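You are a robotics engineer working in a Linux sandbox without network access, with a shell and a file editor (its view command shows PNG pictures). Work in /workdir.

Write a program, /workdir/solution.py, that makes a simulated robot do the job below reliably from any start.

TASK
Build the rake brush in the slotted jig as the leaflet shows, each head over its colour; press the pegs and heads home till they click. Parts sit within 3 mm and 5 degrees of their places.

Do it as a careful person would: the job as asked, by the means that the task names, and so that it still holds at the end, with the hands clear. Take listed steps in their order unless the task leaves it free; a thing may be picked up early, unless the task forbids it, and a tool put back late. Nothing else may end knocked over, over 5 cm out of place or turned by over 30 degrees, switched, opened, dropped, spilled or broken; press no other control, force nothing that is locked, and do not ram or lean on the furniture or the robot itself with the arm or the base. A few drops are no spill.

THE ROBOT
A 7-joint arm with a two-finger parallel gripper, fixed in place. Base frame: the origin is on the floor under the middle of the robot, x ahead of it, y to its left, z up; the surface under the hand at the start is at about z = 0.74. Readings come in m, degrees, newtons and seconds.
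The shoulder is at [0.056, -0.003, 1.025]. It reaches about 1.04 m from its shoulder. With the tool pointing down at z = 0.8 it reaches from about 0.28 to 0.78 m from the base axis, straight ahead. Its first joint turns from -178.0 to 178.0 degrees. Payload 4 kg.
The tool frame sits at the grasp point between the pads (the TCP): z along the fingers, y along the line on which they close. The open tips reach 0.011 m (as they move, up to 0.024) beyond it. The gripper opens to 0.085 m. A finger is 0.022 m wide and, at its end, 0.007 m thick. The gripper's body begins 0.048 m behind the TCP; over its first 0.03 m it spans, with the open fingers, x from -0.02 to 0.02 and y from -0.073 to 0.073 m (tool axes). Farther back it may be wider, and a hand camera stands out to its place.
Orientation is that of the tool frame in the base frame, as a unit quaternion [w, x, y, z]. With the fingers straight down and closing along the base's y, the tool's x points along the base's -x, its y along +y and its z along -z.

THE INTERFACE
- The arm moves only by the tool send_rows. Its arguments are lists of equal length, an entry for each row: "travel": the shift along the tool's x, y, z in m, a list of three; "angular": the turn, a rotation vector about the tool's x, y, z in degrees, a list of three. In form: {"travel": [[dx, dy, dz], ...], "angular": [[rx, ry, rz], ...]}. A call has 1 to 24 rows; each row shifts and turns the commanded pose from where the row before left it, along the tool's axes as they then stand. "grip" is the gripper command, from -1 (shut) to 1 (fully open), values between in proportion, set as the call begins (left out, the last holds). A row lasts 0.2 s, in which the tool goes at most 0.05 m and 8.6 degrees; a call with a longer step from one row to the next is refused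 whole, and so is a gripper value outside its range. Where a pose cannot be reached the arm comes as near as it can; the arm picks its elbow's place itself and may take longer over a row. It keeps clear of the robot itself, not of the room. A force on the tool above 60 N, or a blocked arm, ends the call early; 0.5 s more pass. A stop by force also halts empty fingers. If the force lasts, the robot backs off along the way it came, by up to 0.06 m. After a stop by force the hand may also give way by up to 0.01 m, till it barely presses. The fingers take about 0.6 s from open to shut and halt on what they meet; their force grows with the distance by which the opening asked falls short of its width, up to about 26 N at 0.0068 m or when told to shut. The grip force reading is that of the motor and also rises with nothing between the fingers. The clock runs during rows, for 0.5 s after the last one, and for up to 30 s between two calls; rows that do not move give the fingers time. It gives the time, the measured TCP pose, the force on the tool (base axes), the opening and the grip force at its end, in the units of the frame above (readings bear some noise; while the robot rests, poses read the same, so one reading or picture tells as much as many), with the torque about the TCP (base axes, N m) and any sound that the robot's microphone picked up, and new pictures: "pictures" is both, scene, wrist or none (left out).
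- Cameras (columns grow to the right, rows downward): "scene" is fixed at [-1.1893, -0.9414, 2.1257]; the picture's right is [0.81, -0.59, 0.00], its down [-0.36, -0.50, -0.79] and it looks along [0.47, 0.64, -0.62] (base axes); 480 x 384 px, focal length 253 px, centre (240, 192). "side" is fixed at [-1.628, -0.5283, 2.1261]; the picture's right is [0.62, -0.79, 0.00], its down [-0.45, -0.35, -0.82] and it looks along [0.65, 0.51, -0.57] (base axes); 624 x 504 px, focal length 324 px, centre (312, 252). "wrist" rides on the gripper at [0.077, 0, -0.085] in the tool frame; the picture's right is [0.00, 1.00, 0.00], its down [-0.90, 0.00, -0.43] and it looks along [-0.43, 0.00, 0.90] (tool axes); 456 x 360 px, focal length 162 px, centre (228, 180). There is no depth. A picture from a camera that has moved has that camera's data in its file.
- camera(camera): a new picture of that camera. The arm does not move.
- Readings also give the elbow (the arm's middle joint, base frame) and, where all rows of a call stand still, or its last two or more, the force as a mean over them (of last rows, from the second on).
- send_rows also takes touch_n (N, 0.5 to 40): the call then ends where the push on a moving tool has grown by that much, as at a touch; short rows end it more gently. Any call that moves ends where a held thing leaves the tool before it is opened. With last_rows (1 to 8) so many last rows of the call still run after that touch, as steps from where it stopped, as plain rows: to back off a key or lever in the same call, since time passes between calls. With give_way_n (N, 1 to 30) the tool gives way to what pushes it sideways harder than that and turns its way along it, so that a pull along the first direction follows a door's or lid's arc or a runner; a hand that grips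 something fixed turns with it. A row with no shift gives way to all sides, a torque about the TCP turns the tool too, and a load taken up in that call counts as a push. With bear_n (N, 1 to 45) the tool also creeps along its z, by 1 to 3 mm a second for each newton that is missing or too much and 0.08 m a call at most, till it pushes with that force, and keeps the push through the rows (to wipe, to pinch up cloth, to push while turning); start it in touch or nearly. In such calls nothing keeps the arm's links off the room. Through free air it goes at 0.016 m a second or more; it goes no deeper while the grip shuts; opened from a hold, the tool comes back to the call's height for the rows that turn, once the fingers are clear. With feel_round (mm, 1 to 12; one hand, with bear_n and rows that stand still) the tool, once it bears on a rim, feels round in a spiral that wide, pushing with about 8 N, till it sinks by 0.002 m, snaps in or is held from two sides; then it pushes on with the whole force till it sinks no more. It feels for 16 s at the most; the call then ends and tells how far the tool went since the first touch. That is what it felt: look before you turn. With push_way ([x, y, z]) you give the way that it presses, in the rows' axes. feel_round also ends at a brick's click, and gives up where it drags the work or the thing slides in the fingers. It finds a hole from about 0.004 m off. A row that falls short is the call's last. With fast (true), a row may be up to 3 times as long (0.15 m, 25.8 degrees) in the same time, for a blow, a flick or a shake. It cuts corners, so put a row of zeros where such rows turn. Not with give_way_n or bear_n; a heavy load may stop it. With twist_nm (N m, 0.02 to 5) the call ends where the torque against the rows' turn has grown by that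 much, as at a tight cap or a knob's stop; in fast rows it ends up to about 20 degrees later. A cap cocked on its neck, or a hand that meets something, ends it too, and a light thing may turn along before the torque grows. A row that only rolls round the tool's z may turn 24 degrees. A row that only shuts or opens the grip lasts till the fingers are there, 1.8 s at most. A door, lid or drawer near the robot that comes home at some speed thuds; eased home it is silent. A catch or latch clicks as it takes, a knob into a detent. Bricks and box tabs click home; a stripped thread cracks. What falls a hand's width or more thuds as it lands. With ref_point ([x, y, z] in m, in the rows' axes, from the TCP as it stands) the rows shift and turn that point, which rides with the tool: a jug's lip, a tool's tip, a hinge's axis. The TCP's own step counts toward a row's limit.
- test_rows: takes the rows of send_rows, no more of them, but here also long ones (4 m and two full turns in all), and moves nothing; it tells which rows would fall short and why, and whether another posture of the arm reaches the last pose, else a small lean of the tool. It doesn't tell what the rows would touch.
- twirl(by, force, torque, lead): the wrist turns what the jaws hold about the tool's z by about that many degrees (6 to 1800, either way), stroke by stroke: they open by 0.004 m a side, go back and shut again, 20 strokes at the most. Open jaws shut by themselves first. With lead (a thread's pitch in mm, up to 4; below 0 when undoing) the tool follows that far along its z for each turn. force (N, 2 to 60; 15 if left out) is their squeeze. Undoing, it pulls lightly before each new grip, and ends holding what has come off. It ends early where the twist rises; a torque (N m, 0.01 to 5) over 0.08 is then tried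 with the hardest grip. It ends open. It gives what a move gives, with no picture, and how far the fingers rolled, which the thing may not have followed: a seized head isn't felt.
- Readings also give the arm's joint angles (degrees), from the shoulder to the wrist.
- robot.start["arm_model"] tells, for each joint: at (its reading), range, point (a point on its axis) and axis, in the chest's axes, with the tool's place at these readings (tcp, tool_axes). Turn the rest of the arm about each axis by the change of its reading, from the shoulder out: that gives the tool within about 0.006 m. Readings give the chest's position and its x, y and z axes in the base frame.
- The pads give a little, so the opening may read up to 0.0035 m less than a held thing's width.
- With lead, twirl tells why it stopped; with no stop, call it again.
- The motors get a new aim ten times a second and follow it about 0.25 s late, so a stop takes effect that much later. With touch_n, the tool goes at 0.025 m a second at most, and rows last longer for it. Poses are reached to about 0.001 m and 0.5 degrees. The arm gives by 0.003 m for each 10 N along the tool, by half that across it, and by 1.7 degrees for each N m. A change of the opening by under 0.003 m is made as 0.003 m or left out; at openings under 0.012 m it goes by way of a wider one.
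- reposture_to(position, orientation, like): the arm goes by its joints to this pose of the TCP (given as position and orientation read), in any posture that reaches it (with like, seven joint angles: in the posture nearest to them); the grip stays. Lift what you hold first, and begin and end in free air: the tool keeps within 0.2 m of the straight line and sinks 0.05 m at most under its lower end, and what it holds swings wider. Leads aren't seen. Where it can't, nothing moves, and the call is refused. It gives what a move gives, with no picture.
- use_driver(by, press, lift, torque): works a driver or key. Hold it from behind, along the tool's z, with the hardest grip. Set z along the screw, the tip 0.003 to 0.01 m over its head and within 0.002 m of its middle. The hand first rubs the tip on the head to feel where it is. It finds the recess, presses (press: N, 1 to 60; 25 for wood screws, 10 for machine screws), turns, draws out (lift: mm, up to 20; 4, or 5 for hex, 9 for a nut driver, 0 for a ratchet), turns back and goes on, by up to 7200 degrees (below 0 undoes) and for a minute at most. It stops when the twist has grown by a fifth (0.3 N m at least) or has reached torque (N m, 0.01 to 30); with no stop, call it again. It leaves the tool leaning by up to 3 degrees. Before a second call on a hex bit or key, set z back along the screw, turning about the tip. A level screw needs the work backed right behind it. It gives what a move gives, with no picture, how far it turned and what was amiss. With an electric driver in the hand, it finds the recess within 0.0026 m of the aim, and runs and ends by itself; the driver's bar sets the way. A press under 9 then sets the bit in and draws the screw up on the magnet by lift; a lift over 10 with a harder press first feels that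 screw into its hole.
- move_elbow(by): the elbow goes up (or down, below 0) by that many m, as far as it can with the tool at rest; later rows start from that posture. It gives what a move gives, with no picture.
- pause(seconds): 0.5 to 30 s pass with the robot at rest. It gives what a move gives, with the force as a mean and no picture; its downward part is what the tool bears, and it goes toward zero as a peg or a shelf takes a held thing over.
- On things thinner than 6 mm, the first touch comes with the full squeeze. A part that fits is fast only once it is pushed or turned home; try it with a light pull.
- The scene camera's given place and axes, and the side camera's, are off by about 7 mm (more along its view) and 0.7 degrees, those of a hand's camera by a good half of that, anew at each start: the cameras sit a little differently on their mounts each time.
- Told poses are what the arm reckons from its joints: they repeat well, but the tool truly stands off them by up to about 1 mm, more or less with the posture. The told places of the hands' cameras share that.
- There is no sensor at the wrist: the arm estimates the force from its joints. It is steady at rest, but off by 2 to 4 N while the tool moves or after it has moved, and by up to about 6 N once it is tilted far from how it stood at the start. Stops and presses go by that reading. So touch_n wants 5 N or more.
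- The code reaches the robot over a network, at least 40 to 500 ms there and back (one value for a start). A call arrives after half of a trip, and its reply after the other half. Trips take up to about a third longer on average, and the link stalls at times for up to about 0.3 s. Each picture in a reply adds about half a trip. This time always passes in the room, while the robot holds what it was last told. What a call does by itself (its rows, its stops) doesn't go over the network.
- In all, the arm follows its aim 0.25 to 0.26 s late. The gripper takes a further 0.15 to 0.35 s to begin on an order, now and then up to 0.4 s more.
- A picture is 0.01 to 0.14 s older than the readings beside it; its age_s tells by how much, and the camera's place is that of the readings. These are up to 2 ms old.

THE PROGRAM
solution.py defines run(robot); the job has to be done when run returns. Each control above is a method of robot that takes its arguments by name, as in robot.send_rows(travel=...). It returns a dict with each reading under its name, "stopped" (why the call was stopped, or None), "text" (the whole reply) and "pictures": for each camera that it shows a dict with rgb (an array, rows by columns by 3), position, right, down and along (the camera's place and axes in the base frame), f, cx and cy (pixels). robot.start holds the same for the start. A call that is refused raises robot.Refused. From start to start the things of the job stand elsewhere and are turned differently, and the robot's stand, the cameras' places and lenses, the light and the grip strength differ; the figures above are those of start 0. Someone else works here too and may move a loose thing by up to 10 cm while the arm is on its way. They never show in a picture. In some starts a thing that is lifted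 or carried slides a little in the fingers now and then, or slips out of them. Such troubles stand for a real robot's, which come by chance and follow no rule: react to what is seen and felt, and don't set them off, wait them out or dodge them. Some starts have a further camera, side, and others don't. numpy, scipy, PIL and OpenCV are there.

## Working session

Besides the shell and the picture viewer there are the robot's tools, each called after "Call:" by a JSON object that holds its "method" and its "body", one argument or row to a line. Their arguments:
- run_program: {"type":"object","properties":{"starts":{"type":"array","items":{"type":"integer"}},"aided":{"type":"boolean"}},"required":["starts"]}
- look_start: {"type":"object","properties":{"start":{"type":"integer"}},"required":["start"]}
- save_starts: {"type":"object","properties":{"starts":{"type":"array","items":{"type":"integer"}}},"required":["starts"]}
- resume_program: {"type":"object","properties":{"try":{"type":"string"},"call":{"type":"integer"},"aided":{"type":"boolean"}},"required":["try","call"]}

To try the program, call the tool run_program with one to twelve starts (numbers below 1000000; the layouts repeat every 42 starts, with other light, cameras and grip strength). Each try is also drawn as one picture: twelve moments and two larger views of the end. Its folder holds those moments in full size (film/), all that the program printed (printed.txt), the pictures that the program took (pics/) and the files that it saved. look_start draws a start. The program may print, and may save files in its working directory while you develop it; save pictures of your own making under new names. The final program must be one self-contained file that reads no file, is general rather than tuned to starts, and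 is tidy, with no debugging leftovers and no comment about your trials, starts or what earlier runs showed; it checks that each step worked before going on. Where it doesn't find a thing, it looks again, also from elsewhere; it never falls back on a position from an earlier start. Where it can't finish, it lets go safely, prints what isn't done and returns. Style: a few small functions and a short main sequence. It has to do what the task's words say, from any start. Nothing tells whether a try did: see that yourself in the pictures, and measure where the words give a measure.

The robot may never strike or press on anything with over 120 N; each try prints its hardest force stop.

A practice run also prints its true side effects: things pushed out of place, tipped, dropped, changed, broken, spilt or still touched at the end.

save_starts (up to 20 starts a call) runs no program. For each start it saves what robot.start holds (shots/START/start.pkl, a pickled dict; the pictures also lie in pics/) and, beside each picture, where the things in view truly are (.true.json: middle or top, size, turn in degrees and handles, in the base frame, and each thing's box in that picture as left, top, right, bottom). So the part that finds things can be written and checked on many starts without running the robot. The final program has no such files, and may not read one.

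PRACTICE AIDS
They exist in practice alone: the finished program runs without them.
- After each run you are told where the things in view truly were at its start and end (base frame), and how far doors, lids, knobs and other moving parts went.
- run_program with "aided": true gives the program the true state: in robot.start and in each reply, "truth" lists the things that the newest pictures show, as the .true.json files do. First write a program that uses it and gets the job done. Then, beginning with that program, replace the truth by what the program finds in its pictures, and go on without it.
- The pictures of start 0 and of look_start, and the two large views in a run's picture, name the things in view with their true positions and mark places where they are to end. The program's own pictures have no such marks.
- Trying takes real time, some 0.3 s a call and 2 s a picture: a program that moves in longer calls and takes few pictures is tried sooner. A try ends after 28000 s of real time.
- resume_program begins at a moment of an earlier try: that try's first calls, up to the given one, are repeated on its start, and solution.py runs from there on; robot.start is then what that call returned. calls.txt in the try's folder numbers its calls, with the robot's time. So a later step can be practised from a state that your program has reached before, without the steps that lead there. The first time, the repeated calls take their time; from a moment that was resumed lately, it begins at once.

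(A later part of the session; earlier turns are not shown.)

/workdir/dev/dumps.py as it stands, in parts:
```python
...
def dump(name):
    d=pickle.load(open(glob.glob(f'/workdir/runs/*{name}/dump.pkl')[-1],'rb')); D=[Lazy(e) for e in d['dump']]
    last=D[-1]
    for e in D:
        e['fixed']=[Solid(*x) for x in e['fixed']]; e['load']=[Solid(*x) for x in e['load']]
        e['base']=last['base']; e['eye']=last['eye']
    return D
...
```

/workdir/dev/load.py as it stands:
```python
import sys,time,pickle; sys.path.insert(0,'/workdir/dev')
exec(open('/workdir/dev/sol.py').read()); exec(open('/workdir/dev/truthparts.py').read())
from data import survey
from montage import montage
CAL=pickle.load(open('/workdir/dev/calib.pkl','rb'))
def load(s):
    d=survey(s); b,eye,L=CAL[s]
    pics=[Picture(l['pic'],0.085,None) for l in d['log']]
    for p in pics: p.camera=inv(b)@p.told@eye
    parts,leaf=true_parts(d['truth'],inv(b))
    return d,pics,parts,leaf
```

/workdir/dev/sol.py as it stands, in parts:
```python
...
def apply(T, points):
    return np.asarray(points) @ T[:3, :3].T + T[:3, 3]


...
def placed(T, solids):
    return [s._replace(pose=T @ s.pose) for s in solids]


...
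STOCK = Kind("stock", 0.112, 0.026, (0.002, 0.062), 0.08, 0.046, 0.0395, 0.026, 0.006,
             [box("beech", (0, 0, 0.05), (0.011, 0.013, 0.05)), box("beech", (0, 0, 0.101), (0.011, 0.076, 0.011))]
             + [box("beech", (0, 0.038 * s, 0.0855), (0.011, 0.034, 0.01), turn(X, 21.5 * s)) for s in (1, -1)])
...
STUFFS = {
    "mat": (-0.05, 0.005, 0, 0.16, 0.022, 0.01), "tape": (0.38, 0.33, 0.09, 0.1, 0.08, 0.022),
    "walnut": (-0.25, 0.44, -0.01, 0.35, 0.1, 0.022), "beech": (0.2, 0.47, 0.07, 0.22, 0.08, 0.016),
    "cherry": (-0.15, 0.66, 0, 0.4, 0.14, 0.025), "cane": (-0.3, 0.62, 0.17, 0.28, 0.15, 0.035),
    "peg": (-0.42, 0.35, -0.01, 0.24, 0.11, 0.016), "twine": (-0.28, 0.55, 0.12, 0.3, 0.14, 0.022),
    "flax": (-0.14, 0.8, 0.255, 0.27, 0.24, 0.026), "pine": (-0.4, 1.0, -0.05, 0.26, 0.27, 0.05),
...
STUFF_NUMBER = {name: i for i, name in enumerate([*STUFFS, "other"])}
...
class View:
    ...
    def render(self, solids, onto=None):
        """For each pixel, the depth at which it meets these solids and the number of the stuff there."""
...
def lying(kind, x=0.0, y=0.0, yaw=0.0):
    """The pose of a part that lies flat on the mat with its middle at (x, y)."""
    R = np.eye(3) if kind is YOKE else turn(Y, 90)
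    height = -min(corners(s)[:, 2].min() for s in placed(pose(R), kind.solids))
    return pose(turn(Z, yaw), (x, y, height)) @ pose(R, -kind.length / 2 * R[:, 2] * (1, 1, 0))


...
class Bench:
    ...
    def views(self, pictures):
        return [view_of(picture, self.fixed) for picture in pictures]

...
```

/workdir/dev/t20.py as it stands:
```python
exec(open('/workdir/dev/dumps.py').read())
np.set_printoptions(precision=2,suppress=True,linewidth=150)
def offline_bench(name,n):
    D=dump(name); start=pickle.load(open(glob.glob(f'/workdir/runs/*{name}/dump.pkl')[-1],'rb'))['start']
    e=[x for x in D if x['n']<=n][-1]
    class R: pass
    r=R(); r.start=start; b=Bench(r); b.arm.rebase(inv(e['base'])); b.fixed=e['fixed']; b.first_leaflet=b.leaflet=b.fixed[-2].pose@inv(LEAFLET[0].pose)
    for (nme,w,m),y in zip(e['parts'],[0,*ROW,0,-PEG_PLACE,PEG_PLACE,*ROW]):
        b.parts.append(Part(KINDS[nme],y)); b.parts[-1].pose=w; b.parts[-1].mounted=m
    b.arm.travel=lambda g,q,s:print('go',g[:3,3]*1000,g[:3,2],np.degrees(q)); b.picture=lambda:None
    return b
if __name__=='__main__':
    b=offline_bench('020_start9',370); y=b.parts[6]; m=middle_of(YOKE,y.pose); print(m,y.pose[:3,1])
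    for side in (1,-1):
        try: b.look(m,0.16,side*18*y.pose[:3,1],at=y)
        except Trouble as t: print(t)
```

Call:
{"method": "run_program", "body": {
  "starts": [127,128,129,130,131,133,135,136]
}}

```text
start 127: the program ran to its end; ended at 1977 s after 761 calls; force stops 0; side effects: none; picture: runs/039_start127/film.png
truly, at the start (base frame, m): brush stock middle [0.534, 0.065, 0.751], turned -92.0 degrees; brush yoke middle [0.534, -0.35, 0.745], turned 161.0 degrees; short cane middle [0.737, 0.172, 0.778], turned -90.0 degrees; short cane middle [0.737, 0.131, 0.778], turned -90.0 degrees; short cane middle [0.737, 0.09, 0.778], turned -90.0 degrees; flax brush head middle [0.515, -0.112, 0.749], turned -143.0 degrees; pine brush head middle [0.559, -0.265, 0.749], turned 1.0 degrees; rush brush head middle [0.757, -0.335, 0.749], turned 129.0 degrees; heather brush head middle [0.565, -0.081, 0.749], turned 147.0 degrees; hemp brush head middle [0.652, -0.323, 0.749], turned -80.0 degrees; twine bridle middle [0.56, 0.285, 0.749], turned -90.0 degrees; brass collar middle [0.56, 0.36, 0.751], turned -90.0 degrees; new tuft middle [0.66, 0.33, 0.777], turned -90.0 degrees; clamp ring middle [0.56, 0.44, 0.744], turned -90.0 degrees; paintbrush handle middle [0.65, 0.51, 0.799], turned -90.0 degrees
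truly, at the end (base frame, m): brush stock middle [0.534, 0.065, 0.751], turned -92.0 degrees; brush yoke middle [0.534, -0.35, 0.745], turned 161.0 degrees; short cane middle [0.737, 0.09, 0.778], turned -90.0 degrees; short cane middle [0.737, 0.049, 0.778], turned -90.0 degrees; short cane middle [0.737, 0.008, 0.778], turned -90.0 degrees; flax brush head middle [0.515, -0.112, 0.749], turned -143.0 degrees; pine brush head middle [0.559, -0.265, 0.749], turned 1.0 degrees; rush brush head middle [0.757, -0.335, 0.749], turned 129.0 degrees; heather brush head middle [0.509, -0.026, 0.749], turned 13.0 degrees; hemp brush head middle [0.652, -0.323, 0.749], turned -80.0 degrees; locking peg middle [0.653, 0.074, 0.746], turned 23.0 degrees; locking peg middle [0.574, -0.188, 0.745], turned -126.0 degrees; rake brush leaflet middle [0.889, -0.175, 0.873], turned -87.0 degrees
Trying again: the fingers missed the stock.
Trying again: the fingers missed the stock.
Trying again: the fingers missed the stock.
Trying again: the fingers missed the stock.
Trying again: the fingers can't get at the stock.
Trying again: the fingers missed the stock.
Trying again: the fingers missed the stock.
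Trying again: the fingers missed the stock.
Trying again: the fingers missed the stock.
Trying again: the fingers can't get at the stock.
Trying again: the fingers missed the stock.
Trying again: the fingers missed the stock.
Trying again: the stock isn't in its place.
Not in place: stock, cane, cane, cane, cane, cane, yoke, peg, peg, hemp head, heather head, rush head, pine head, flax head.
calls 761 t 1976 mounted 0 clicks 0 parked SHOVE heat cpu 641

start 128: the program ran to its end; ended at 1241 s after 618 calls; force stops 0; side effects: none; picture: runs/039_start128/film.png
truly, at the start (base frame, m): brush stock middle [0.462, 0.209, 0.751], turned -105.0 degrees; brush yoke middle [0.472, -0.273, 0.745], turned 15.0 degrees; short cane middle [0.637, 0.272, 0.778], turned -90.0 degrees; short cane middle [0.637, 0.231, 0.778], turned -90.0 degrees; short cane middle [0.637, 0.19, 0.778], turned -90.0 degrees; short cane middle [0.637, 0.149, 0.778], turned -90.0 degrees; short cane middle [0.637, 0.108, 0.778], turned -90.0 degrees; flax brush head middle [0.551, -0.108, 0.756], turned -113.0 degrees; pine brush head middle [0.371, -0.049, 0.749], turned -51.0 degrees; rush brush head middle [0.441, 0.009, 0.749], turned 70.0 degrees; heather brush head middle [0.664, -0.188, 0.749], turned -178.0 degrees; hemp brush head middle [0.611, -0.07, 0.749], turned -2.0 degrees; twine bridle middle [0.46, 0.385, 0.749], turned -90.0 degrees; new tuft middle [0.56, 0.43, 0.777], turned -90.0 degrees; brass collar middle [0.46, 0.46, 0.751], turned -90.0 degrees; rake brush leaflet middle [0.798, 0.015, 0.873], turned -89.0 degrees
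truly, at the end (base frame, m): brush stock middle [0.57, 0.0, 0.802], turned -90.0 degrees; brush yoke middle [0.57, -0.001, 0.868], turned 90.0 degrees; short cane middle [0.57, 0.044, 0.875], turned -91.0 degrees; short cane middle [0.57, 0.022, 0.875], turned -91.0 degrees; short cane middle [0.57, 0.0, 0.875], turned -91.0 degrees; short cane middle [0.57, -0.022, 0.875], turned -92.0 degrees; short cane middle [0.57, -0.045, 0.875], turned -2.0 degrees; flax brush head middle [0.57, 0.044, 0.928], turned 90.0 degrees; pine brush head middle [0.57, 0.022, 0.928], turned 103.0 degrees; rush brush head middle [0.57, 0.0, 0.928], turned 89.0 degrees; heather brush head middle [0.57, -0.022, 0.928], turned 12.0 degrees; hemp brush head middle [0.57, -0.045, 0.928], turned -102.0 degrees; locking peg middle [0.57, -0.066, 0.865], turned -129.0 degrees; locking peg middle [0.57, 0.066, 0.866], turned 152.0 degrees; rake brush leaflet middle [0.798, 0.015, 0.873], turned -89.0 degrees
The brush is built.
calls 618 t 1241 mounted 14 clicks 7 parked peg hemp [stoc 13 [2.0, 1.0]] peg flax cpu 112

start 129: the program ran to its end; ended at 955 s after 566 calls; force stops 0; side effects: none; picture: runs/039_start129/film.png
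truly, at the start (base frame, m): brush stock middle [0.511, 0.07, 0.751], turned -90.0 degrees; brush yoke middle [0.461, -0.328, 0.745], turned -54.0 degrees; short cane middle [0.687, 0.172, 0.778], turned -90.0 degrees; short cane middle [0.687, 0.131, 0.778], turned -90.0 degrees; short cane middle [0.687, 0.09, 0.778], turned -90.0 degrees; flax brush head middle [0.456, -0.267, 0.755], turned -36.0 degrees; pine brush head middle [0.566, -0.301, 0.749], turned 159.0 degrees; rush brush head middle [0.505, -0.087, 0.749], turned -141.0 degrees; heather brush head middle [0.521, -0.178, 0.749], turned 7.0 degrees; hemp brush head middle [0.596, -0.022, 0.749], turned -103.0 degrees; locking peg middle [0.573, -0.245, 0.746], turned 169.0 degrees; madder ink bottle middle [0.51, -0.49, 0.775], turned -95.0 degrees; woad ink bottle middle [0.51, -0.565, 0.775], turned -84.0 degrees
truly, at the end (base frame, m): brush stock middle [0.62, -0.1, 0.802], turned -90.0 degrees; brush yoke middle [0.62, -0.101, 0.868], turned -90.0 degrees; short cane middle [0.621, -0.056, 0.875], turned -90.0 degrees; short cane middle [0.62, -0.078, 0.875], turned -90.0 degrees; short cane middle [0.62, -0.1, 0.875], turned -90.0 degrees; short cane middle [0.621, -0.122, 0.875], turned -90.0 degrees; short cane middle [0.621, -0.144, 0.875], turned -175.0 degrees; flax brush head middle [0.62, -0.056, 0.928], turned 43.0 degrees; pine brush head middle [0.62, -0.078, 0.928], turned 92.0 degrees; rush brush head middle [0.62, -0.101, 0.928], turned 89.0 degrees; heather brush head middle [0.62, -0.122, 0.928], turned 89.0 degrees; hemp brush head middle [0.62, -0.144, 0.928], turned 133.0 degrees; locking peg middle [0.62, -0.034, 0.865], turned 130.0 degrees; locking peg middle [0.62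, -0.166, 0.866], turned -115.0 degrees; rake brush leaflet middle [0.844, -0.1, 0.873], turned -90.0 degrees
The brush is built.
calls 566 t 955 mounted 14 clicks 7 parked peg hemp flax cpu 88

start 130: the program ran to its end; ended at 934 s after 557 calls; force stops 0; side effects: none; picture: runs/039_start130/film.png
truly, at the start (base frame, m): brush stock middle [0.56, 0.153, 0.751], turned -71.0 degrees; brush yoke middle [0.529, -0.308, 0.745], turned -133.0 degrees; short cane middle [0.737, 0.222, 0.778], turned -90.0 degrees; short cane middle [0.737, 0.181, 0.778], turned -90.0 degrees; short cane middle [0.737, 0.14, 0.778], turned -90.0 degrees; short cane middle [0.737, 0.099, 0.778], turned -90.0 degrees; short cane middle [0.737, 0.058, 0.778], turned -90.0 degrees; flax brush head middle [0.531, -0.011, 0.749], turned -117.0 degrees; pine brush head middle [0.761, -0.37, 0.749], turned 102.0 degrees; rush brush head middle [0.618, -0.282, 0.749], turned 69.0 degrees; heather brush head middle [0.57, 0.004, 0.749], turned 46.0 degrees; hemp brush head middle [0.692, -0.395, 0.749], turned -90.0 degrees; locking peg middle [0.511, -0.134, 0.746], turned 134.0 degrees; twine bridle middle [0.56, 0.335, 0.749], turned -90.0 degrees
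truly, at the end (base frame, m): brush stock middle [0.67, -0.05, 0.802], turned -90.0 degrees; brush yoke middle [0.67, -0.05, 0.868], turned -90.0 degrees; short cane middle [0.67, -0.006, 0.875], turned 175.0 degrees; short cane middle [0.67, -0.028, 0.875], turned 171.0 degrees; short cane middle [0.67, -0.05, 0.875], turned 177.0 degrees; short cane middle [0.67, -0.072, 0.875], turned 176.0 degrees; short cane middle [0.67, -0.094, 0.875], turned -87.0 degrees; flax brush head middle [0.67, -0.006, 0.928], turned 88.0 degrees; pine brush head middle [0.67, -0.028, 0.928], turned 76.0 degrees; rush brush head middle [0.67, -0.05, 0.928], turned 91.0 degrees; heather brush head middle [0.67, -0.072, 0.928], turned 90.0 degrees; hemp brush head middle [0.67, -0.094, 0.928], turned 88.0 degrees; locking peg middle [0.67, 0.016, 0.866], turned 152.0 degrees; locking peg middle [0.67, -0.116, 0.865], turned -116.0 degrees; rake brush leaflet middle [0.871, -0.066, 0.873], turned -93.0 degrees
The brush is built.
calls 557 t 934 mounted 14 clicks 7 parked peg pine cpu 83

start 131: the program ran to its end; ended at 955 s after 579 calls; force stops 0; side effects: none; picture: runs/039_start131/film.png
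truly, at the start (base frame, m): brush stock middle [0.533, 0.059, 0.751], turned -73.0 degrees; brush yoke middle [0.506, -0.195, 0.745], turned -55.0 degrees; short cane middle [0.687, 0.172, 0.778], turned -90.0 degrees; short cane middle [0.687, 0.131, 0.778], turned -90.0 degrees; short cane middle [0.687, 0.09, 0.778], turned -90.0 degrees; short cane middle [0.687, 0.049, 0.778], turned -90.0 degrees; flax brush head middle [0.468, -0.141, 0.759], turned 116.0 degrees; pine brush head middle [0.682, -0.171, 0.749], turned 17.0 degrees; rush brush head middle [0.507, -0.143, 0.755], turned 81.0 degrees; heather brush head middle [0.465, -0.204, 0.749], turned 111.0 degrees; hemp brush head middle [0.454, -0.24, 0.749], turned 116.0 degrees; locking peg middle [0.43, 0.058, 0.746], turned -117.0 degrees; locking peg middle [0.522, -0.077, 0.746], turned 162.0 degrees; madder ink bottle middle [0.51, -0.49, 0.775], turned -95.0 degrees; woad ink bottle middle [0.51, -0.565, 0.775], turned -84.0 degrees
truly, at the end (base frame, m): brush stock middle [0.62, -0.1, 0.802], turned -90.0 degrees; brush yoke middle [0.621, -0.1, 0.868], turned -90.0 degrees; short cane middle [0.62, -0.056, 0.875], turned -90.0 degrees; short cane middle [0.62, -0.078, 0.875], turned -89.0 degrees; short cane middle [0.62, -0.1, 0.875], turned -89.0 degrees; short cane middle [0.621, -0.122, 0.875], turned -90.0 degrees; short cane middle [0.62, -0.144, 0.875], turned 180.0 degrees; flax brush head middle [0.62, -0.056, 0.928], turned 75.0 degrees; pine brush head middle [0.62, -0.078, 0.928], turned 121.0 degrees; rush brush head middle [0.62, -0.1, 0.928], turned 105.0 degrees; heather brush head middle [0.62, -0.122, 0.928], turned 91.0 degrees; hemp brush head middle [0.62, -0.144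, 0.928], turned 91.0 degrees; locking peg middle [0.62, -0.166, 0.866], turned -121.0 degrees; locking peg middle [0.62, -0.034, 0.866], turned 126.0 degrees; rake brush leaflet middle [0.825, -0.017, 0.873], turned -94.0 degrees
The brush is built.
calls 579 t 955 mounted 14 clicks 7 parked peg pine flax rush cpu 106

start 133: the program ran to its end; ended at 1027 s after 557 calls; force stops 0; side effects: none; picture: runs/039_start133/film.png
truly, at the start (base frame, m): brush stock middle [0.399, 0.039, 0.751], turned -91.0 degrees; brush yoke middle [0.407, -0.289, 0.745], turned -143.0 degrees; short cane middle [0.587, 0.122, 0.778], turned -90.0 degrees; short cane middle [0.587, 0.081, 0.778], turned -90.0 degrees; short cane middle [0.587, 0.04, 0.778], turned -90.0 degrees; short cane middle [0.587, -0.001, 0.778], turned -90.0 degrees; short cane middle [0.587, -0.042, 0.778], turned -90.0 degrees; flax brush head middle [0.435, -0.108, 0.749], turned 41.0 degrees; pine brush head middle [0.381, -0.12, 0.749], turned -129.0 degrees; rush brush head middle [0.598, -0.471, 0.749], turned -144.0 degrees; heather brush head middle [0.323, -0.296, 0.749], turned -83.0 degrees; hemp brush head middle [0.524, -0.484, 0.749], turned -140.0 degrees; locking peg middle [0.492, -0.291, 0.746], turned -65.0 degrees; rake brush leaflet middle [0.73, -0.147, 0.873], turned -91.0 degrees; twine bridle middle [0.41, 0.235, 0.749], turned -90.0 degrees; new tuft middle [0.51, 0.28, 0.777], turned -90.0 degrees
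truly, at the end (base frame, m): brush stock middle [0.52, -0.15, 0.802], turned -90.0 degrees; brush yoke middle [0.52, -0.15, 0.868], turned -90.0 degrees; short cane middle [0.52, -0.106, 0.875], turned -90.0 degrees; short cane middle [0.521, -0.128, 0.875], turned -90.0 degrees; short cane middle [0.521, -0.15, 0.875], turned -90.0 degrees; short cane middle [0.521, -0.172, 0.875], turned -91.0 degrees; short cane middle [0.521, -0.194, 0.875], turned 3.0 degrees; flax brush head middle [0.52, -0.106, 0.928], turned 88.0 degrees; pine brush head middle [0.52, -0.128, 0.928], turned 91.0 degrees; rush brush head middle [0.52, -0.15, 0.928], turned 102.0 degrees; heather brush head middle [0.521, -0.173, 0.928], turned 102.0 degrees; hemp brush head middle [0.521, -0.194, 0.928], turned 92.0 degrees; locking peg middle [0.52, -0.084, 0.866], turned 46.0 degrees; locking peg middle [0.52, -0.216, 0.866], turned -92.0 degrees; rake brush leaflet middle [0.73, -0.147, 0.873], turned -91.0 degrees
The brush is built.
calls 557 t 1027 mounted 14 clicks 7 parked peg peg rush cpu 91

start 135: the program ran to its end; ended at 2168 s after 945 calls; force stops 0; side effects: none; picture: runs/039_start135/film.png
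truly, at the start (base frame, m): brush stock middle [0.542, -0.005, 0.751], turned -84.0 degrees; brush yoke middle [0.803, -0.409, 0.745], turned -142.0 degrees; short cane middle [0.737, 0.172, 0.778], turned -90.0 degrees; short cane middle [0.737, 0.131, 0.778], turned -90.0 degrees; short cane middle [0.737, 0.09, 0.778], turned -90.0 degrees; short cane middle [0.737, 0.049, 0.778], turned -90.0 degrees; short cane middle [0.737, 0.008, 0.778], turned -90.0 degrees; flax brush head middle [0.703, -0.403, 0.757], turned -24.0 degrees; pine brush head middle [0.519, -0.332, 0.749], turned -49.0 degrees; rush brush head middle [0.581, -0.331, 0.749], turned 118.0 degrees; heather brush head middle [0.639, -0.336, 0.749], turned 77.0 degrees; hemp brush head middle [0.589, -0.262, 0.749], turned -110.0 degrees; locking peg middle [0.75, -0.079, 0.746], turned -131.0 degrees; twine bridle middle [0.56, 0.285, 0.749], turned -90.0 degrees; brass collar middle [0.56, 0.36, 0.751], turned -90.0 degrees; new tuft middle [0.66, 0.33, 0.777], turned -90.0 degrees
truly, at the end (base frame, m): brush stock middle [0.67, -0.1, 0.802], turned -90.0 degrees; brush yoke middle [0.67, -0.1, 0.868], turned -90.0 degrees; short cane middle [0.671, -0.056, 0.875], turned -176.0 degrees; short cane middle [0.67, -0.078, 0.875], turned -179.0 degrees; short cane middle [0.671, -0.1, 0.875], turned -177.0 degrees; short cane middle [0.671, -0.122, 0.875], turned 178.0 degrees; short cane middle [0.671, -0.144, 0.875], turned -87.0 degrees; flax brush head middle [0.67, -0.055, 0.928], turned 141.0 degrees; pine brush head middle [0.67, -0.078, 0.928], turned 91.0 degrees; rush brush head middle [0.671, -0.1, 0.928], turned 91.0 degrees; heather brush head middle [0.67, -0.122, 0.928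], turned 88.0 degrees; hemp brush head middle [0.67, -0.144, 0.928], turned 94.0 degrees; locking peg middle [0.67, -0.034, 0.866], turned 126.0 degrees; locking peg middle [0.67, -0.166, 0.866], turned -84.0 degrees; rake brush leaflet middle [0.894, -0.1, 0.873], turned -90.0 degrees
Trying again: the fingers missed the peg.
Trying again: a pose is out of reach.
Trying again: a pose is out of reach.
Trying again: a pose is out of reach.
The brush is built.
calls 945 t 2168 mounted 14 clicks 7 parked peg peg flax SHOVE SHOVE SHOVE SHOVE SHOVE SHOVE SHOVE peg [flax 11 [1.0, -1.0]] cpu 505

start 136: the program ran to its end; ended at 1404 s after 698 calls; force stops 0; side effects: none; picture: runs/039_start136/film.png
truly, at the start (base frame, m): brush stock middle [0.615, 0.136, 0.751], turned -91.0 degrees; brush yoke middle [0.757, -0.244, 0.745], turned -89.0 degrees; short cane middle [0.737, 0.131, 0.778], turned -90.0 degrees; short cane middle [0.737, 0.09, 0.778], turned -90.0 degrees; short cane middle [0.737, 0.049, 0.778], turned -90.0 degrees; short cane middle [0.737, 0.008, 0.778], turned -90.0 degrees; flax brush head middle [0.504, -0.279, 0.749], turned 155.0 degrees; pine brush head middle [0.745, -0.129, 0.749], turned 54.0 degrees; rush brush head middle [0.557, -0.344, 0.749], turned 69.0 degrees; heather brush head middle [0.588, -0.254, 0.749], turned 10.0 degrees; hemp brush head middle [0.544, -0.108, 0.749], turned 49.0 degrees; locking peg middle [0.664, -0.207, 0.746], turned 84.0 degrees
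truly, at the end (base frame, m): brush stock middle [0.67, -0.1, 0.802], turned -90.0 degrees; brush yoke middle [0.67, -0.1, 0.868], turned -90.0 degrees; short cane middle [0.67, -0.056, 0.875], turned 180.0 degrees; short cane middle [0.67, -0.078, 0.875], turned -180.0 degrees; short cane middle [0.67, -0.1, 0.875], turned -179.0 degrees; short cane middle [0.671, -0.122, 0.875], turned 179.0 degrees; short cane middle [0.671, -0.144, 0.875], turned -91.0 degrees; flax brush head middle [0.67, -0.056, 0.928], turned 95.0 degrees; pine brush head middle [0.67, -0.078, 0.928], turned 136.0 degrees; rush brush head middle [0.67, -0.1, 0.928], turned -161.0 degrees; heather brush head middle [0.67, -0.122, 0.928], turned 34.0 degrees; hemp brush head middle [0.67, -0.144, 0.928], turned -104.0 degrees; locking peg middle [0.67, -0.034, 0.866], turned 101.0 degrees; locking peg middle [0.67, -0.166, 0.866], turned -89.0 degrees; rake brush leaflet middle [0.889, -0.083, 0.873], turned -89.0 degrees
Trying again: the arm was stopped: the held thing left the tool; the commanded pose is now the measured one.
Trying again: the arm was stopped: the held thing left the tool; the commanded pose is now the measured one.
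Trying again: the arm was stopped: the held thing left the tool; the commanded pose is now the measured one.
Trying again: the arm was stopped: the held thing left the tool; the commanded pose is now the measured one.
The brush is built.
calls 697 t 1404 mounted 14 clicks 7 parked peg pine cpu 190
```

```bash
cd /workdir/runs; grep -vE "repo  |send  " 039_start127/log.txt | cut -c1-170 | head -60; grep -h calib 03[6-9]_*/log.txt | cut -c1-150
```

```text
guess 0.53 [672.0, -102.0, 740.0] 2.5s
calib 0.86 [-0.   -0.12 -0.07  0.09  0.01 -0.06  0.  ] [670.0, -98.2, 740.0] yaw 0.20 [-2.5, 5.1, -0.2] 0.3s
leaflet [123.0, -80.0, 0.0]
label ['hemp head', 'heather head', 'rush head', 'pine head', 'flax head']
    fit hemp head 0.66 [-17.0, -224.0, 9.0]
  find hemp head 0.66 [-17.0, -224.0, 9.0] 2.4s
    fit heather head 0.6 [-105.0, 19.0, 9.0]
  find heather head 0.6 [-105.0, 19.0, 9.0] 1.8s
    fit rush head 0.68 [86.0, -235.0, 9.0]
  find rush head 0.68 [86.0, -235.0, 9.0] 1.9s
    fit pine head 0.64 [-110.0, -165.0, 9.0]
  find pine head 0.64 [-110.0, -165.0, 9.0] 1.7s
    fit flax head 0.61 [-155.0, -12.0, 9.0]
  find flax head 0.61 [-155.0, -12.0, 9.0] 1.7s
    fit stock -0.06 [-275.0, 27.0, 11.0]
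    fit stock 0.02 [-274.0, -236.0, 11.0]
    fit stock -0.04 [-275.0, 29.0, 11.0]
  find stock 0.02 [-274.0, -236.0, 11.0] 1.9s
    fit yoke 0.64 [-136.0, -251.0, 5.0]
  find yoke 0.64 [-136.0, -251.0, 5.0] 1.3s
    fit peg 0.68 [2.0, -75.0, 7.0]
  find peg 0.68 [2.0, -75.0, 7.0] 1.3s
    fit peg 0.66 [-16.0, 174.0, 7.0]
  find peg 0.66 [-16.0, 174.0, 7.0] 1.3s
   #41 t116 send {'grip': 1.0} [-97.5, 63.7, 181.6] w85.3 [-0.9, 1.6, -0.4]  
   #43 t118 send {'grip': 1.0} [-97.4, 64.0, 211.2] w85.3 [-1.0, 0.9, -2.7]  
    fit peg 0.73 [2.0, -75.0, 6.0]
  located peg [2.0, -75.0, 6.0] no truth 2.9s
== make room for peg
  plan_parking False 3.8s
   #50 t155 send {'grip': -1.0} [-68.0, -51.3, 85.5] w0.0 [1.0, -0.0, 1.8]  
   #52 t162 send {'touch_n': 7} [32.9, -78.3, 28.3] w0.0 [-0.8, 0.5, -0.0]  
   #53 t168 send {'touch_n': 12} [-94.0, -77.2, 28.2] w0.0 [-1.0, -1.8, -0.1]  
   #56 t173 send {'grip': 1.0} [22.0, -90.3, 106.2] w85.3 [0.0, 0.9, 0.1]  
leaflet [123.0, -80.5, 0.0]
    fit hemp head 0.67 [-18.0, -224.0, 9.0]
  find hemp head 0.67 [-18.0, -224.0, 9.0] 1.5s
    fit heather head 0.61 [-106.0, 18.0, 9.0]
  find heather head 0.61 [-106.0, 18.0, 9.0] 1.3s
    fit rush head 0.69 [86.0, -236.0, 9.0]
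  find rush head 0.69 [86.0, -236.0, 9.0] 1.2s
    fit pine head 0.62 [-110.0, -165.0, 9.0]
  find pine head 0.62 [-110.0, -165.0, 9.0] 1.2s
    fit flax head 0.58 [-156.0, -12.0, 9.0]
  find flax head 0.58 [-156.0, -12.0, 9.0] 1.3s
    fit stock 0.04 [-274.0, -240.0, 11.0]
    fit stock 0.01 [-274.0, 44.0, 11.0]
    fit stock 0.01 [-263.0, 112.0, 11.0]
  find stock 0.04 [-274.0, -240.0, 11.0] 1.1s
    fit yoke 0.65 [-136.0, -251.0, 5.0]
  find yoke 0.65 [-136.0, -251.0, 5.0] 0.9s
    fit peg 0.68 [-96.0, -88.0, 6.0]
  find peg 0.68 [-96.0, -88.0, 6.0] 1.0s
    fit peg 0.66 [-17.0, 174.0, 7.0]
  find peg 0.66 [-17.0, 174.0, 7.0] 0.9s
   #75 t224 send {'grip': 1.0} [7.8, 269.7, 189.0] w85.3 [-1.1, 1.3, -1.4]  
   #77 t227 send {'grip': 1.0} [7.6, 269.8, 219.2] w85.3 [-0.7, 0.5, -0.5]  
   #79 t229 send {'grip': 1.0} [7.6, 269.8, 248.8] w85.3 [-1.0, 1.3, -0.1]  
   #81 t231 send {'grip': 1.0} [7.5, 269.9, 278.6] w85.3 [-1.0, 1.2, -0.6]  
    fit heather head 0.57 [-106.0, 19.0, 9.0]
calib 0.9 [ 0.   -0.06  0.01 -0.01  0.02  0.05 -0.01] [669.9, -100.3, 740.0] yaw 0.09 [3.1, 1.0, -6.9] 0.4s
calib 0.92 [-0.   -0.04 -0.01 -0.01  0.01  0.01  0.02] [620.4, -99.8, 740.0] yaw 0.04 [5.0, 0.6, 6.2] 0.5s
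calib 0.89 [ 0.   -0.08  0.05  0.01  0.04  0.   -0.04] [670.0, -49.2, 740.0] yaw 0.11 [-0.6, 4.1, -6.4] 0.3s
calib 0.9 [-0.   -0.    0.   -0.02 -0.01  0.02  0.04] [620.0, -150.2, 740.0] yaw -0.01 [-3.8, -0.7, -9.6] 0.4s
calib 0.92 [ 0.   -0.03  0.09 -0.02 -0.04  0.03  0.04] [670.2, -99.4, 740.0] yaw 0.08 [0.8, 0.8, 5.0] 0.4s
calib 0.9 [-0.   -0.05  0.03 -0.04  0.    0.02 -0.02] [669.9, -99.5, 740.0] yaw 0.01 [2.2, -0.7, -1.6] 0.3s
calib 0.88 [ 0.   -0.06 -0.    0.09  0.02 -0.04 -0.02] [619.4, -99.8, 740.0] yaw 0.07 [3.3, -0.6, -1.7] 0.3s
calib 0.89 [ 0.   -0.01 -0.01 -0.   -0.03  0.02 -0.03] [570.3, -49.4, 740.0] yaw 0.10 [3.3, 0.1, 4.8] 0.4s
calib 0.9 [-0.   -0.03 -0.03 -0.05  0.01  0.04  0.02] [619.7, -100.5, 740.0] yaw 0.03 [1.2, 1.7, 7.1] 0.4s
calib 0.89 [-0.    0.01  0.01 -0.09 -0.05  0.    0.02] [620.1, -150.3, 740.0] yaw 0.03 [-1.6, -1.6, 3.0] 0.4s
calib 0.87 [-0.   -0.09  0.04  0.03 -0.01 -0.02 -0.02] [669.4, -100.0, 740.0] yaw 0.07 [-6.5, -1.4, -0.5] 0.4s
calib 0.88 [ 0.   -0.01 -0.03 -0.05  0.03  0.06 -0.01] [520.3, -99.6, 740.0] yaw 0.10 [1.3, 0.4, 1.2] 0.5s
calib 0.92 [ 0.   -0.04  0.03 -0.03 -0.04  0.02 -0.  ] [670.3, -49.4, 740.0] yaw 0.05 [1.3, -1.0, 1.4] 0.4s
calib 0.89 [ 0.   -0.03 -0.01 -0.01 -0.02 -0.02  0.03] [650.7, 155.2, 740.0] yaw 45.07 [-0.2, 1.9, -0.2] 0.5s
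calib 0.88 [-0.   -0.04  0.03  0.03 -0.01  0.05 -0.01] [569.7, -48.9, 740.0] yaw 0.10 [-3.0, 4.0, 5.9] 0.5s
calib 0.9 [ 0.   -0.04 -0.04  0.01 -0.03  0.02  0.01] [670.5, -99.2, 740.0] yaw 0.09 [-1.1, 0.5, -9.5] 0.5s
calib 0.89 [ 0.   -0.05  0.01 -0.04 -0.03  0.02  0.01] [619.6, -150.8, 740.0] yaw -0.04 [2.2, 4.9, -1.5] 0.5s
calib 0.78 [ 0.   -0.02  0.02  0.01  0.01  0.03  0.03] [620.2, -200.1, 740.0] yaw 0.13 [4.1, 0.1, 7.8] 0.5s
calib 0.85 [ 0.   -0.08  0.02  0.04  0.06  0.03  0.01] [544.1, 332.0, 740.0] yaw 45.06 [2.5, 2.2, -4.3] 0.4s
calib 0.92 [ 0.   -0.02  0.04 -0.   -0.06  0.05  0.02] [670.2, -99.5, 740.0] yaw 0.10 [1.1, 2.0, -6.3] 0.6s
calib 0.9 [-0.   -0.06  0.03  0.03  0.01  0.01 -0.04] [669.6, -99.9, 740.0] yaw 0.02 [1.6, 1.6, -0.7] 0.5s
calib 0.91 [-0.   -0.05 -0.01 -0.   -0.04  0.   -0.02] [669.6, -50.2, 740.0] yaw 0.07 [-1.9, -1.3, -7.5] 0.4s
calib 0.89 [-0.   -0.08  0.05 -0.03 -0.04  0.05 -0.03] [670.5, -149.4, 740.0] yaw 0.08 [-1.9, -2.5, 0.4] 0.4s
calib 0.92 [ 0.   -0.    0.02 -0.03 -0.04  0.03 -0.  ] [437.3, -509.8, 740.0] yaw -45.09 [0.3, 3.0, -1.4] 0.5s
calib 0.86 [-0.   -0.12 -0.07  0.09  0.01 -0.06  0.  ] [670.0, -98.2, 740.0] yaw 0.20 [-2.5, 5.1, -0.2] 0.3s
calib 0.91 [ 0.    0.02 -0.02 -0.    0.02  0.02 -0.01] [569.8, -0.4, 740.0] yaw -0.03 [0.4, -3.3, 1.4] 0.4s
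calib 0.91 [-0.   -0.01  0.03 -0.02  0.01  0.06  0.  ] [620.1, -100.0, 740.0] yaw -0.02 [-0.8, 2.9, -0.2] 0.4s
calib 0.9 [ 0.   -0.    0.01 -0.   -0.03 -0.01 -0.01] [670.6, -50.2, 740.0] yaw 0.05 [-0.1, 0.2, -2.0] 0.3s
calib 0.88 [ 0.   -0.   -0.    0.   -0.01  0.03  0.02] [620.5, -99.8, 740.0] yaw 0.10 [1.3, 0.8, -6.0] 0.4s
calib 0.93 [-0.   -0.02  0.04 -0.03 -0.02  0.02 -0.01] [520.1, -149.8, 740.0] yaw 0.05 [-2.3, 3.2, 5.4] 0.3s
calib 0.87 [ 0.   -0.06  0.03 -0.01  0.01  0.03 -0.01] [669.9, -99.4, 740.0] yaw 0.05 [-0.5, 0.6, 0.9] 0.3s
calib 0.92 [ 0.   -0.05  0.03 -0.01  0.01  0.02  0.02] [670.3, -99.8, 740.0] yaw 0.07 [2.9, -0.2, -0.7] 0.3s
```

```bash
cd /workdir/dev; cat dumps.py; ls ../runs/039_start127/pics | head -12; python - <<'EOF'
from PIL import Image
import glob
fs=sorted(glob.glob('/workdir/runs/039_start127/pics/*wrist.png'))[1:7]
W=Image.new('RGB',(456*3,720))
for i,f in enumerate(fs): W.paste(Image.open(f),(456*(i%3),360*(i//3)))
W.save('/workdir/dev/v1.png')
EOF
```

```text
exec(open('/workdir/dev/load.py').read())
import glob
class Lazy(dict):
    def __missing__(e,k):
        if k!='pic': raise KeyError(k)
        p=Picture(e['shot'],e['opening'],e.get('q')); p.camera=e.get('frame',e['base'])@p.told@e['eye']; e['pic']=p; return p
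def dump(name):
    d=pickle.load(open(glob.glob(f'/workdir/runs/*{name}/dump.pkl')[-1],'rb')); D=[Lazy(e) for e in d['dump']]
    last=D[-1]
    for e in D:
        e['fixed']=[Solid(*x) for x in e['fixed']]; e['load']=[Solid(*x) for x in e['load']]
        e['base']=last['base']; e['eye']=last['eye']
    return D
def bgr(p): return p.rgb[...,::-1].astype('u1').copy()
KINDS={k.name:k for k in [STOCK,CANE,YOKE,PEG]+HEADS}
def tname(kind): return {'stock':'brush stock','cane':'short cane','yoke':'brush yoke','peg':'locking peg'}.get(kind.name) or kind.name.replace(' head',' brush head')
def true_of(e):
    k=KINDS[e['kind']]; L=[t for t in e['truth'] if t['name']==tname(k)]; m=middle_of(k,e['where'])
    if not L: return None
    t=min(L,key=lambda t:norm(apply(e['base'],t['centre'])-m)); d=apply(e['base'],t['centre'])-m
    return (d,t) if norm(d)<0.03 else None
000_scene.json
000_scene.png
000_side.json
000_side.png
000_wrist.json
000_wrist.png
001_wrist.json
001_wrist.png
006_wrist.json
006_wrist.png
009_wrist.json
009_wrist.png
```

View /workdir/dev/v1.png

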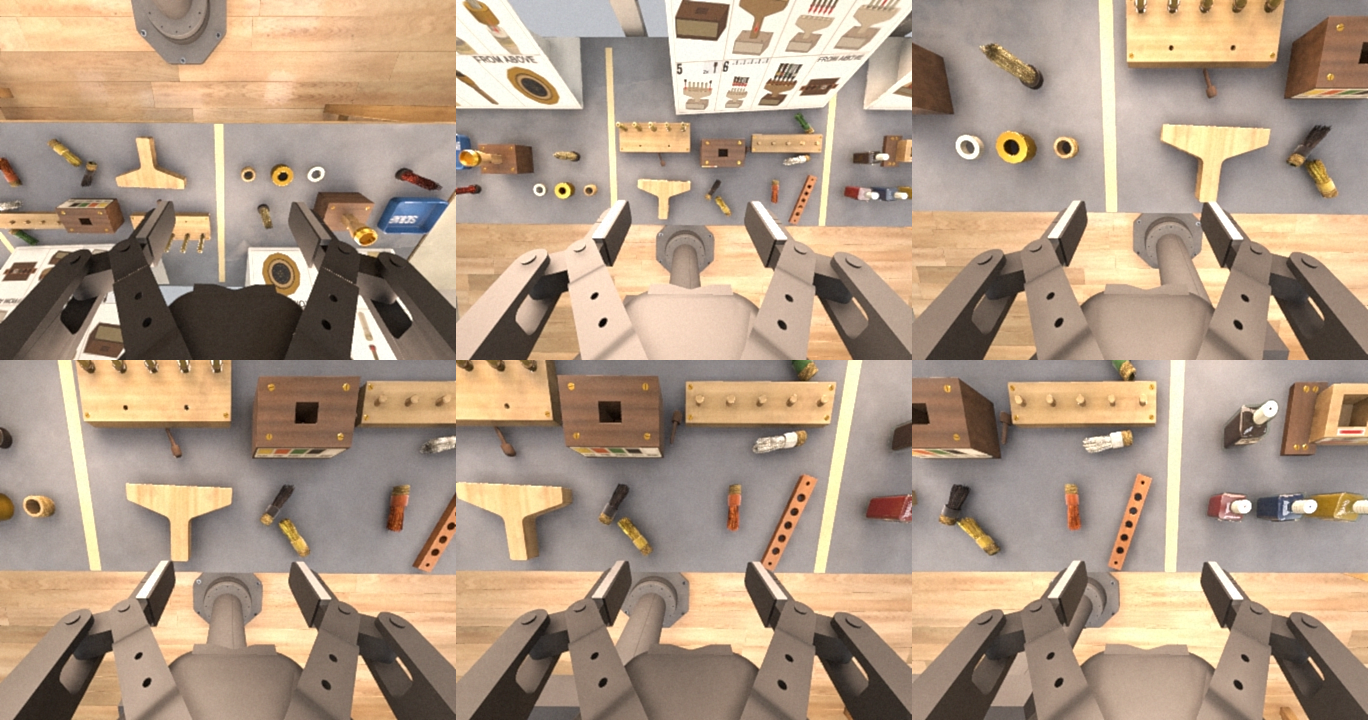

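```bash
cd /workdir/dev; cat > t50.py <<'EOF'
exec(open('/workdir/dev/t20.py').read().split("if __name__")[0])
import sys
name='039_start127'; D=dump(name)[:16]; b=offline_bench(name,45)
pics=[e['pic'] for e in D[2:15]]; views=b.views(pics)
m=apply(b.arm.base,(0.534,0.065,0.751)); print(m)
w=lying(STOCK,m[0],m[1],-2)
for p,v in zip(pics,views):
    d,s=v.render(placed(w,STOCK.solids)); mask=cv2.erode(np.uint8((d<9)&(v.open_view>0)),np.ones((5,5)))>0
    rack=cv2.erode(np.uint8((v.fixed[1]==STUFF_NUMBER['beech'])&(v.open_view>0)),np.ones((5,5)))>0
    mat=(v.fixed[1]==0)&(v.open_view>0)
    if mask.sum()>50: print(mask.sum(),'rgb',np.median(p.rgb[mask],0),'clip %.2f'%(p.rgb[mask].max(1)>245).mean(),'shade',np.median(v.shade[mask],0).round(3).tolist(),'rack',np.median(p.rgb[rack],0),np.median(v.shade[rack],0).round(3).tolist(),'mat',np.median(p.rgb[mat],0))
print(STUFFS['beech'],STUFFS['tape'])
EOF
timeout 300 python t50.py 2>&1 | sed 's/\([0-9]\.[0-9][0-9][0-9]\)[0-9]*/\1/g'
```

```text
[-0.14  0.16  0.01]
3055 rgb [254.35 237.5  171.04] clip 0.97 shade [0.307, 0.277, 0.146] rack [253.18 206.13 143.4 ] [0.289, 0.435, 0.103] mat [178.02 165.3  158.56]
2904 rgb [254.19 218.92 153.83] clip 0.95 shade [0.308, 0.372, 0.119] rack [238.03 185.96 131.88] [0.254, 0.458, 0.081] mat [160.97 149.35 143.82]
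3521 rgb [253.94 218.68 154.35] clip 0.78 shade [0.275, 0.372, 0.115] rack [229.92 183.12 131.29] [0.272, 0.460, 0.075] mat [156.82 145.71 141.01]
303 rgb [192.36 144.13  95.21] clip 0.30 shade [0.079, 0.474, 0.074] rack [199.97 159.25 112.53] [0.244, 0.465, 0.071] mat [144.59 132.37 127.9 ]
486 rgb [253.78 221.84 157.63] clip 0.83 shade [0.217, 0.331, 0.130] rack [237.6  190.58 137.32] [0.238, 0.432, 0.074] mat [155.58 144.92 141.27]
1710 rgb [253.88 227.91 162.76] clip 0.89 shade [0.328, 0.319, 0.131] rack [236.   188.9  135.54] [0.259, 0.446, 0.079] mat [160.39 148.44 142.51]
991 rgb [254.25 236.15 168.77] clip 0.92 shade [0.229, 0.277, 0.145] rack [252.81 210.46 149.96] [0.25, 0.400, 0.108] mat [162.08 150.74 144.98]
6034 rgb [254.33 222.23 154.05] clip 1.00 shade [0.305, 0.351, 0.134] rack [251.17 197.73 139.74] [0.474, 0.474, 0.082] mat [159.27 147.7  142.64]
350 rgb [194.27 156.12 100.8 ] clip 0.38 shade [-0.068, 0.432, 0.097] rack [239.93 192.37 138.83] [0.246, 0.433, 0.070] mat [168.95 157.54 151.85]
1068 rgb [253.49 217.52 154.87] clip 0.77 shade [0.273, 0.363, 0.111] rack [212.4  170.   120.55] [0.244, 0.479, 0.078] mat [141.34 132.59 130.46]
1168 rgb [253.64 227.54 164.92] clip 0.76 shade [0.307, 0.317, 0.125] rack [246.33 192.66 131.87] [0.250, 0.465, 0.093] mat [156.44 147.83 145.49]
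5261 rgb [253.15 215.58 148.79] clip 0.64 shade [0.326, 0.411, 0.116] rack [216.75 173.67 124.77] [0.259, 0.463, 0.079] mat [156.47 144.38 139.48]
(0.2, 0.47, 0.07, 0.22, 0.08, 0.016) (0.38, 0.33, 0.09, 0.1, 0.08, 0.022)
```

```bash
cd /workdir; ls shots | head -50 | tr '\n' ' '; python - <<'EOF'
print([42*k+l for k,l in zip(range(10,30),[1,2,3,4,5,6,7,8,9,10,11,12,13,14,15,16,17,18,19,20])])
EOF
```

```text
0 1 10 11 12 13 14 15 16 17 18 19 2 3 4 42 43 44 45 46 47 48 49 5 50 51 52 53 54 55 56 57 58 59 6 60 61 7 8 9 [421, 464, 507, 550, 593, 636, 679, 722, 765, 808, 851, 894, 937, 980, 1023, 1066, 1109, 1152, 1195, 1238]
```

Call:
{"method": "save_starts", "body": {
  "starts": [421,463,505,547,589,631,673,715,757,799,841,883,925,967,1009,1051,1093,1135,1177,1219]
}}

```text
shots/421: start.pkl, pics/000_scene.true.json, pics/000_wrist.true.json, pics/000_side.true.json
shots/463: start.pkl, pics/000_scene.true.json, pics/000_wrist.true.json, pics/000_side.true.json
shots/505: start.pkl, pics/000_scene.true.json, pics/000_wrist.true.json, pics/000_side.true.json
shots/547: start.pkl, pics/000_scene.true.json, pics/000_wrist.true.json, pics/000_side.true.json
shots/589: start.pkl, pics/000_scene.true.json, pics/000_wrist.true.json, pics/000_side.true.json
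shots/631: start.pkl, pics/000_scene.true.json, pics/000_wrist.true.json, pics/000_side.true.json
shots/673: start.pkl, pics/000_scene.true.json, pics/000_wrist.true.json, pics/000_side.true.json
shots/715: start.pkl, pics/000_scene.true.json, pics/000_wrist.true.json, pics/000_side.true.json
shots/757: start.pkl, pics/000_scene.true.json, pics/000_wrist.true.json, pics/000_side.true.json
shots/799: start.pkl, pics/000_scene.true.json, pics/000_wrist.true.json, pics/000_side.true.json
shots/841: start.pkl, pics/000_scene.true.json, pics/000_wrist.true.json, pics/000_side.true.json
shots/883: start.pkl, pics/000_scene.true.json, pics/000_wrist.true.json, pics/000_side.true.json
shots/925: start.pkl, pics/000_scene.true.json, pics/000_wrist.true.json, pics/000_side.true.json
shots/967: start.pkl, pics/000_scene.true.json, pics/000_wrist.true.json, pics/000_side.true.json
shots/1009: start.pkl, pics/000_scene.true.json, pics/000_wrist.true.json, pics/000_side.true.json
shots/1051: start.pkl, pics/000_scene.true.json, pics/000_wrist.true.json, pics/000_side.true.json
shots/1093: start.pkl, pics/000_scene.true.json, pics/000_wrist.true.json, pics/000_side.true.json
shots/1135: start.pkl, pics/000_scene.true.json, pics/000_wrist.true.json, pics/000_side.true.json
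shots/1177: start.pkl, pics/000_scene.true.json, pics/000_wrist.true.json, pics/000_side.true.json
shots/1219: start.pkl, pics/000_scene.true.json, pics/000_wrist.true.json, pics/000_side.true.json
```

Call:
{"method": "save_starts", "body": {
  "starts": [423,465,507,549,591,633,675,717,759,801,843,885,927,969,1011,1053,1095,1137,1179,1221]
}}

```text
shots/423: start.pkl, pics/000_scene.true.json, pics/000_wrist.true.json, pics/000_side.true.json
shots/465: start.pkl, pics/000_scene.true.json, pics/000_wrist.true.json, pics/000_side.true.json
shots/507: start.pkl, pics/000_scene.true.json, pics/000_wrist.true.json, pics/000_side.true.json
shots/549: start.pkl, pics/000_scene.true.json, pics/000_wrist.true.json, pics/000_side.true.json
shots/591: start.pkl, pics/000_scene.true.json, pics/000_wrist.true.json, pics/000_side.true.json
shots/633: start.pkl, pics/000_scene.true.json, pics/000_wrist.true.json, pics/000_side.true.json
shots/675: start.pkl, pics/000_scene.true.json, pics/000_wrist.true.json, pics/000_side.true.json
shots/717: start.pkl, pics/000_scene.true.json, pics/000_wrist.true.json, pics/000_side.true.json
shots/759: start.pkl, pics/000_scene.true.json, pics/000_wrist.true.json, pics/000_side.true.json
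shots/801: start.pkl, pics/000_scene.true.json, pics/000_wrist.true.json, pics/000_side.true.json
shots/843: start.pkl, pics/000_scene.true.json, pics/000_wrist.true.json, pics/000_side.true.json
shots/885: start.pkl, pics/000_scene.true.json, pics/000_wrist.true.json, pics/000_side.true.json
shots/927: start.pkl, pics/000_scene.true.json, pics/000_wrist.true.json, pics/000_side.true.json
shots/969: start.pkl, pics/000_scene.true.json, pics/000_wrist.true.json, pics/000_side.true.json
shots/1011: start.pkl, pics/000_scene.true.json, pics/000_wrist.true.json, pics/000_side.true.json
shots/1053: start.pkl, pics/000_scene.true.json, pics/000_wrist.true.json, pics/000_side.true.json
shots/1095: start.pkl, pics/000_scene.true.json, pics/000_wrist.true.json, pics/000_side.true.json
shots/1137: start.pkl, pics/000_scene.true.json, pics/000_wrist.true.json, pics/000_side.true.json
shots/1179: start.pkl, pics/000_scene.true.json, pics/000_wrist.true.json, pics/000_side.true.json
shots/1221: start.pkl, pics/000_scene.true.json, pics/000_wrist.true.json, pics/000_side.true.json
```

Call:
{"method": "save_starts", "body": {
  "starts": [425,467,509,551,593,635,677,719,761,803,845,887,929,971,1013,1055,1097,1139,1181,1223]
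}}

```text
shots/425: start.pkl, pics/000_scene.true.json, pics/000_wrist.true.json, pics/000_side.true.json
shots/467: start.pkl, pics/000_scene.true.json, pics/000_wrist.true.json, pics/000_side.true.json
shots/509: start.pkl, pics/000_scene.true.json, pics/000_wrist.true.json, pics/000_side.true.json
shots/551: start.pkl, pics/000_scene.true.json, pics/000_wrist.true.json, pics/000_side.true.json
shots/593: start.pkl, pics/000_scene.true.json, pics/000_wrist.true.json, pics/000_side.true.json
shots/635: start.pkl, pics/000_scene.true.json, pics/000_wrist.true.json, pics/000_side.true.json
shots/677: start.pkl, pics/000_scene.true.json, pics/000_wrist.true.json, pics/000_side.true.json
shots/719: start.pkl, pics/000_scene.true.json, pics/000_wrist.true.json, pics/000_side.true.json
shots/761: start.pkl, pics/000_scene.true.json, pics/000_wrist.true.json, pics/000_side.true.json
shots/803: start.pkl, pics/000_scene.true.json, pics/000_wrist.true.json, pics/000_side.true.json
shots/845: start.pkl, pics/000_scene.true.json, pics/000_wrist.true.json, pics/000_side.true.json
shots/887: start.pkl, pics/000_scene.true.json, pics/000_wrist.true.json, pics/000_side.true.json
shots/929: start.pkl, pics/000_scene.true.json, pics/000_wrist.true.json, pics/000_side.true.json
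shots/971: start.pkl, pics/000_scene.true.json, pics/000_wrist.true.json, pics/000_side.true.json
shots/1013: start.pkl, pics/000_scene.true.json, pics/000_wrist.true.json, pics/000_side.true.json
shots/1055: start.pkl, pics/000_scene.true.json, pics/000_wrist.true.json, pics/000_side.true.json
shots/1097: start.pkl, pics/000_scene.true.json, pics/000_wrist.true.json, pics/000_side.true.json
shots/1139: start.pkl, pics/000_scene.true.json, pics/000_wrist.true.json, pics/000_side.true.json
shots/1181: start.pkl, pics/000_scene.true.json, pics/000_wrist.true.json, pics/000_side.true.json
shots/1223: start.pkl, pics/000_scene.true.json, pics/000_wrist.true.json, pics/000_side.true.json
```

Call:
{"method": "save_starts", "body": {
  "starts": [434,476,518,560,602,644,686,728,770,812,854,896,938,980,1022,1064,1106,1148,1190,1232]
}}

```text
shots/434: start.pkl, pics/000_scene.true.json, pics/000_wrist.true.json, pics/000_side.true.json
shots/476: start.pkl, pics/000_scene.true.json, pics/000_wrist.true.json, pics/000_side.true.json
shots/518: start.pkl, pics/000_scene.true.json, pics/000_wrist.true.json, pics/000_side.true.json
shots/560: start.pkl, pics/000_scene.true.json, pics/000_wrist.true.json, pics/000_side.true.json
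shots/602: start.pkl, pics/000_scene.true.json, pics/000_wrist.true.json, pics/000_side.true.json
shots/644: start.pkl, pics/000_scene.true.json, pics/000_wrist.true.json, pics/000_side.true.json
shots/686: start.pkl, pics/000_scene.true.json, pics/000_wrist.true.json, pics/000_side.true.json
shots/728: start.pkl, pics/000_scene.true.json, pics/000_wrist.true.json, pics/000_side.true.json
shots/770: start.pkl, pics/000_scene.true.json, pics/000_wrist.true.json, pics/000_side.true.json
shots/812: start.pkl, pics/000_scene.true.json, pics/000_wrist.true.json, pics/000_side.true.json
shots/854: start.pkl, pics/000_scene.true.json, pics/000_wrist.true.json, pics/000_side.true.json
shots/896: start.pkl, pics/000_scene.true.json, pics/000_wrist.true.json, pics/000_side.true.json
shots/938: start.pkl, pics/000_scene.true.json, pics/000_wrist.true.json, pics/000_side.true.json
shots/980: start.pkl, pics/000_scene.true.json, pics/000_wrist.true.json, pics/000_side.true.json
shots/1022: start.pkl, pics/000_scene.true.json, pics/000_wrist.true.json, pics/000_side.true.json
shots/1064: start.pkl, pics/000_scene.true.json, pics/000_wrist.true.json, pics/000_side.true.json
shots/1106: start.pkl, pics/000_scene.true.json, pics/000_wrist.true.json, pics/000_side.true.json
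shots/1148: start.pkl, pics/000_scene.true.json, pics/000_wrist.true.json, pics/000_side.true.json
shots/1190: start.pkl, pics/000_scene.true.json, pics/000_wrist.true.json, pics/000_side.true.json
shots/1232: start.pkl, pics/000_scene.true.json, pics/000_wrist.true.json, pics/000_side.true.json
```

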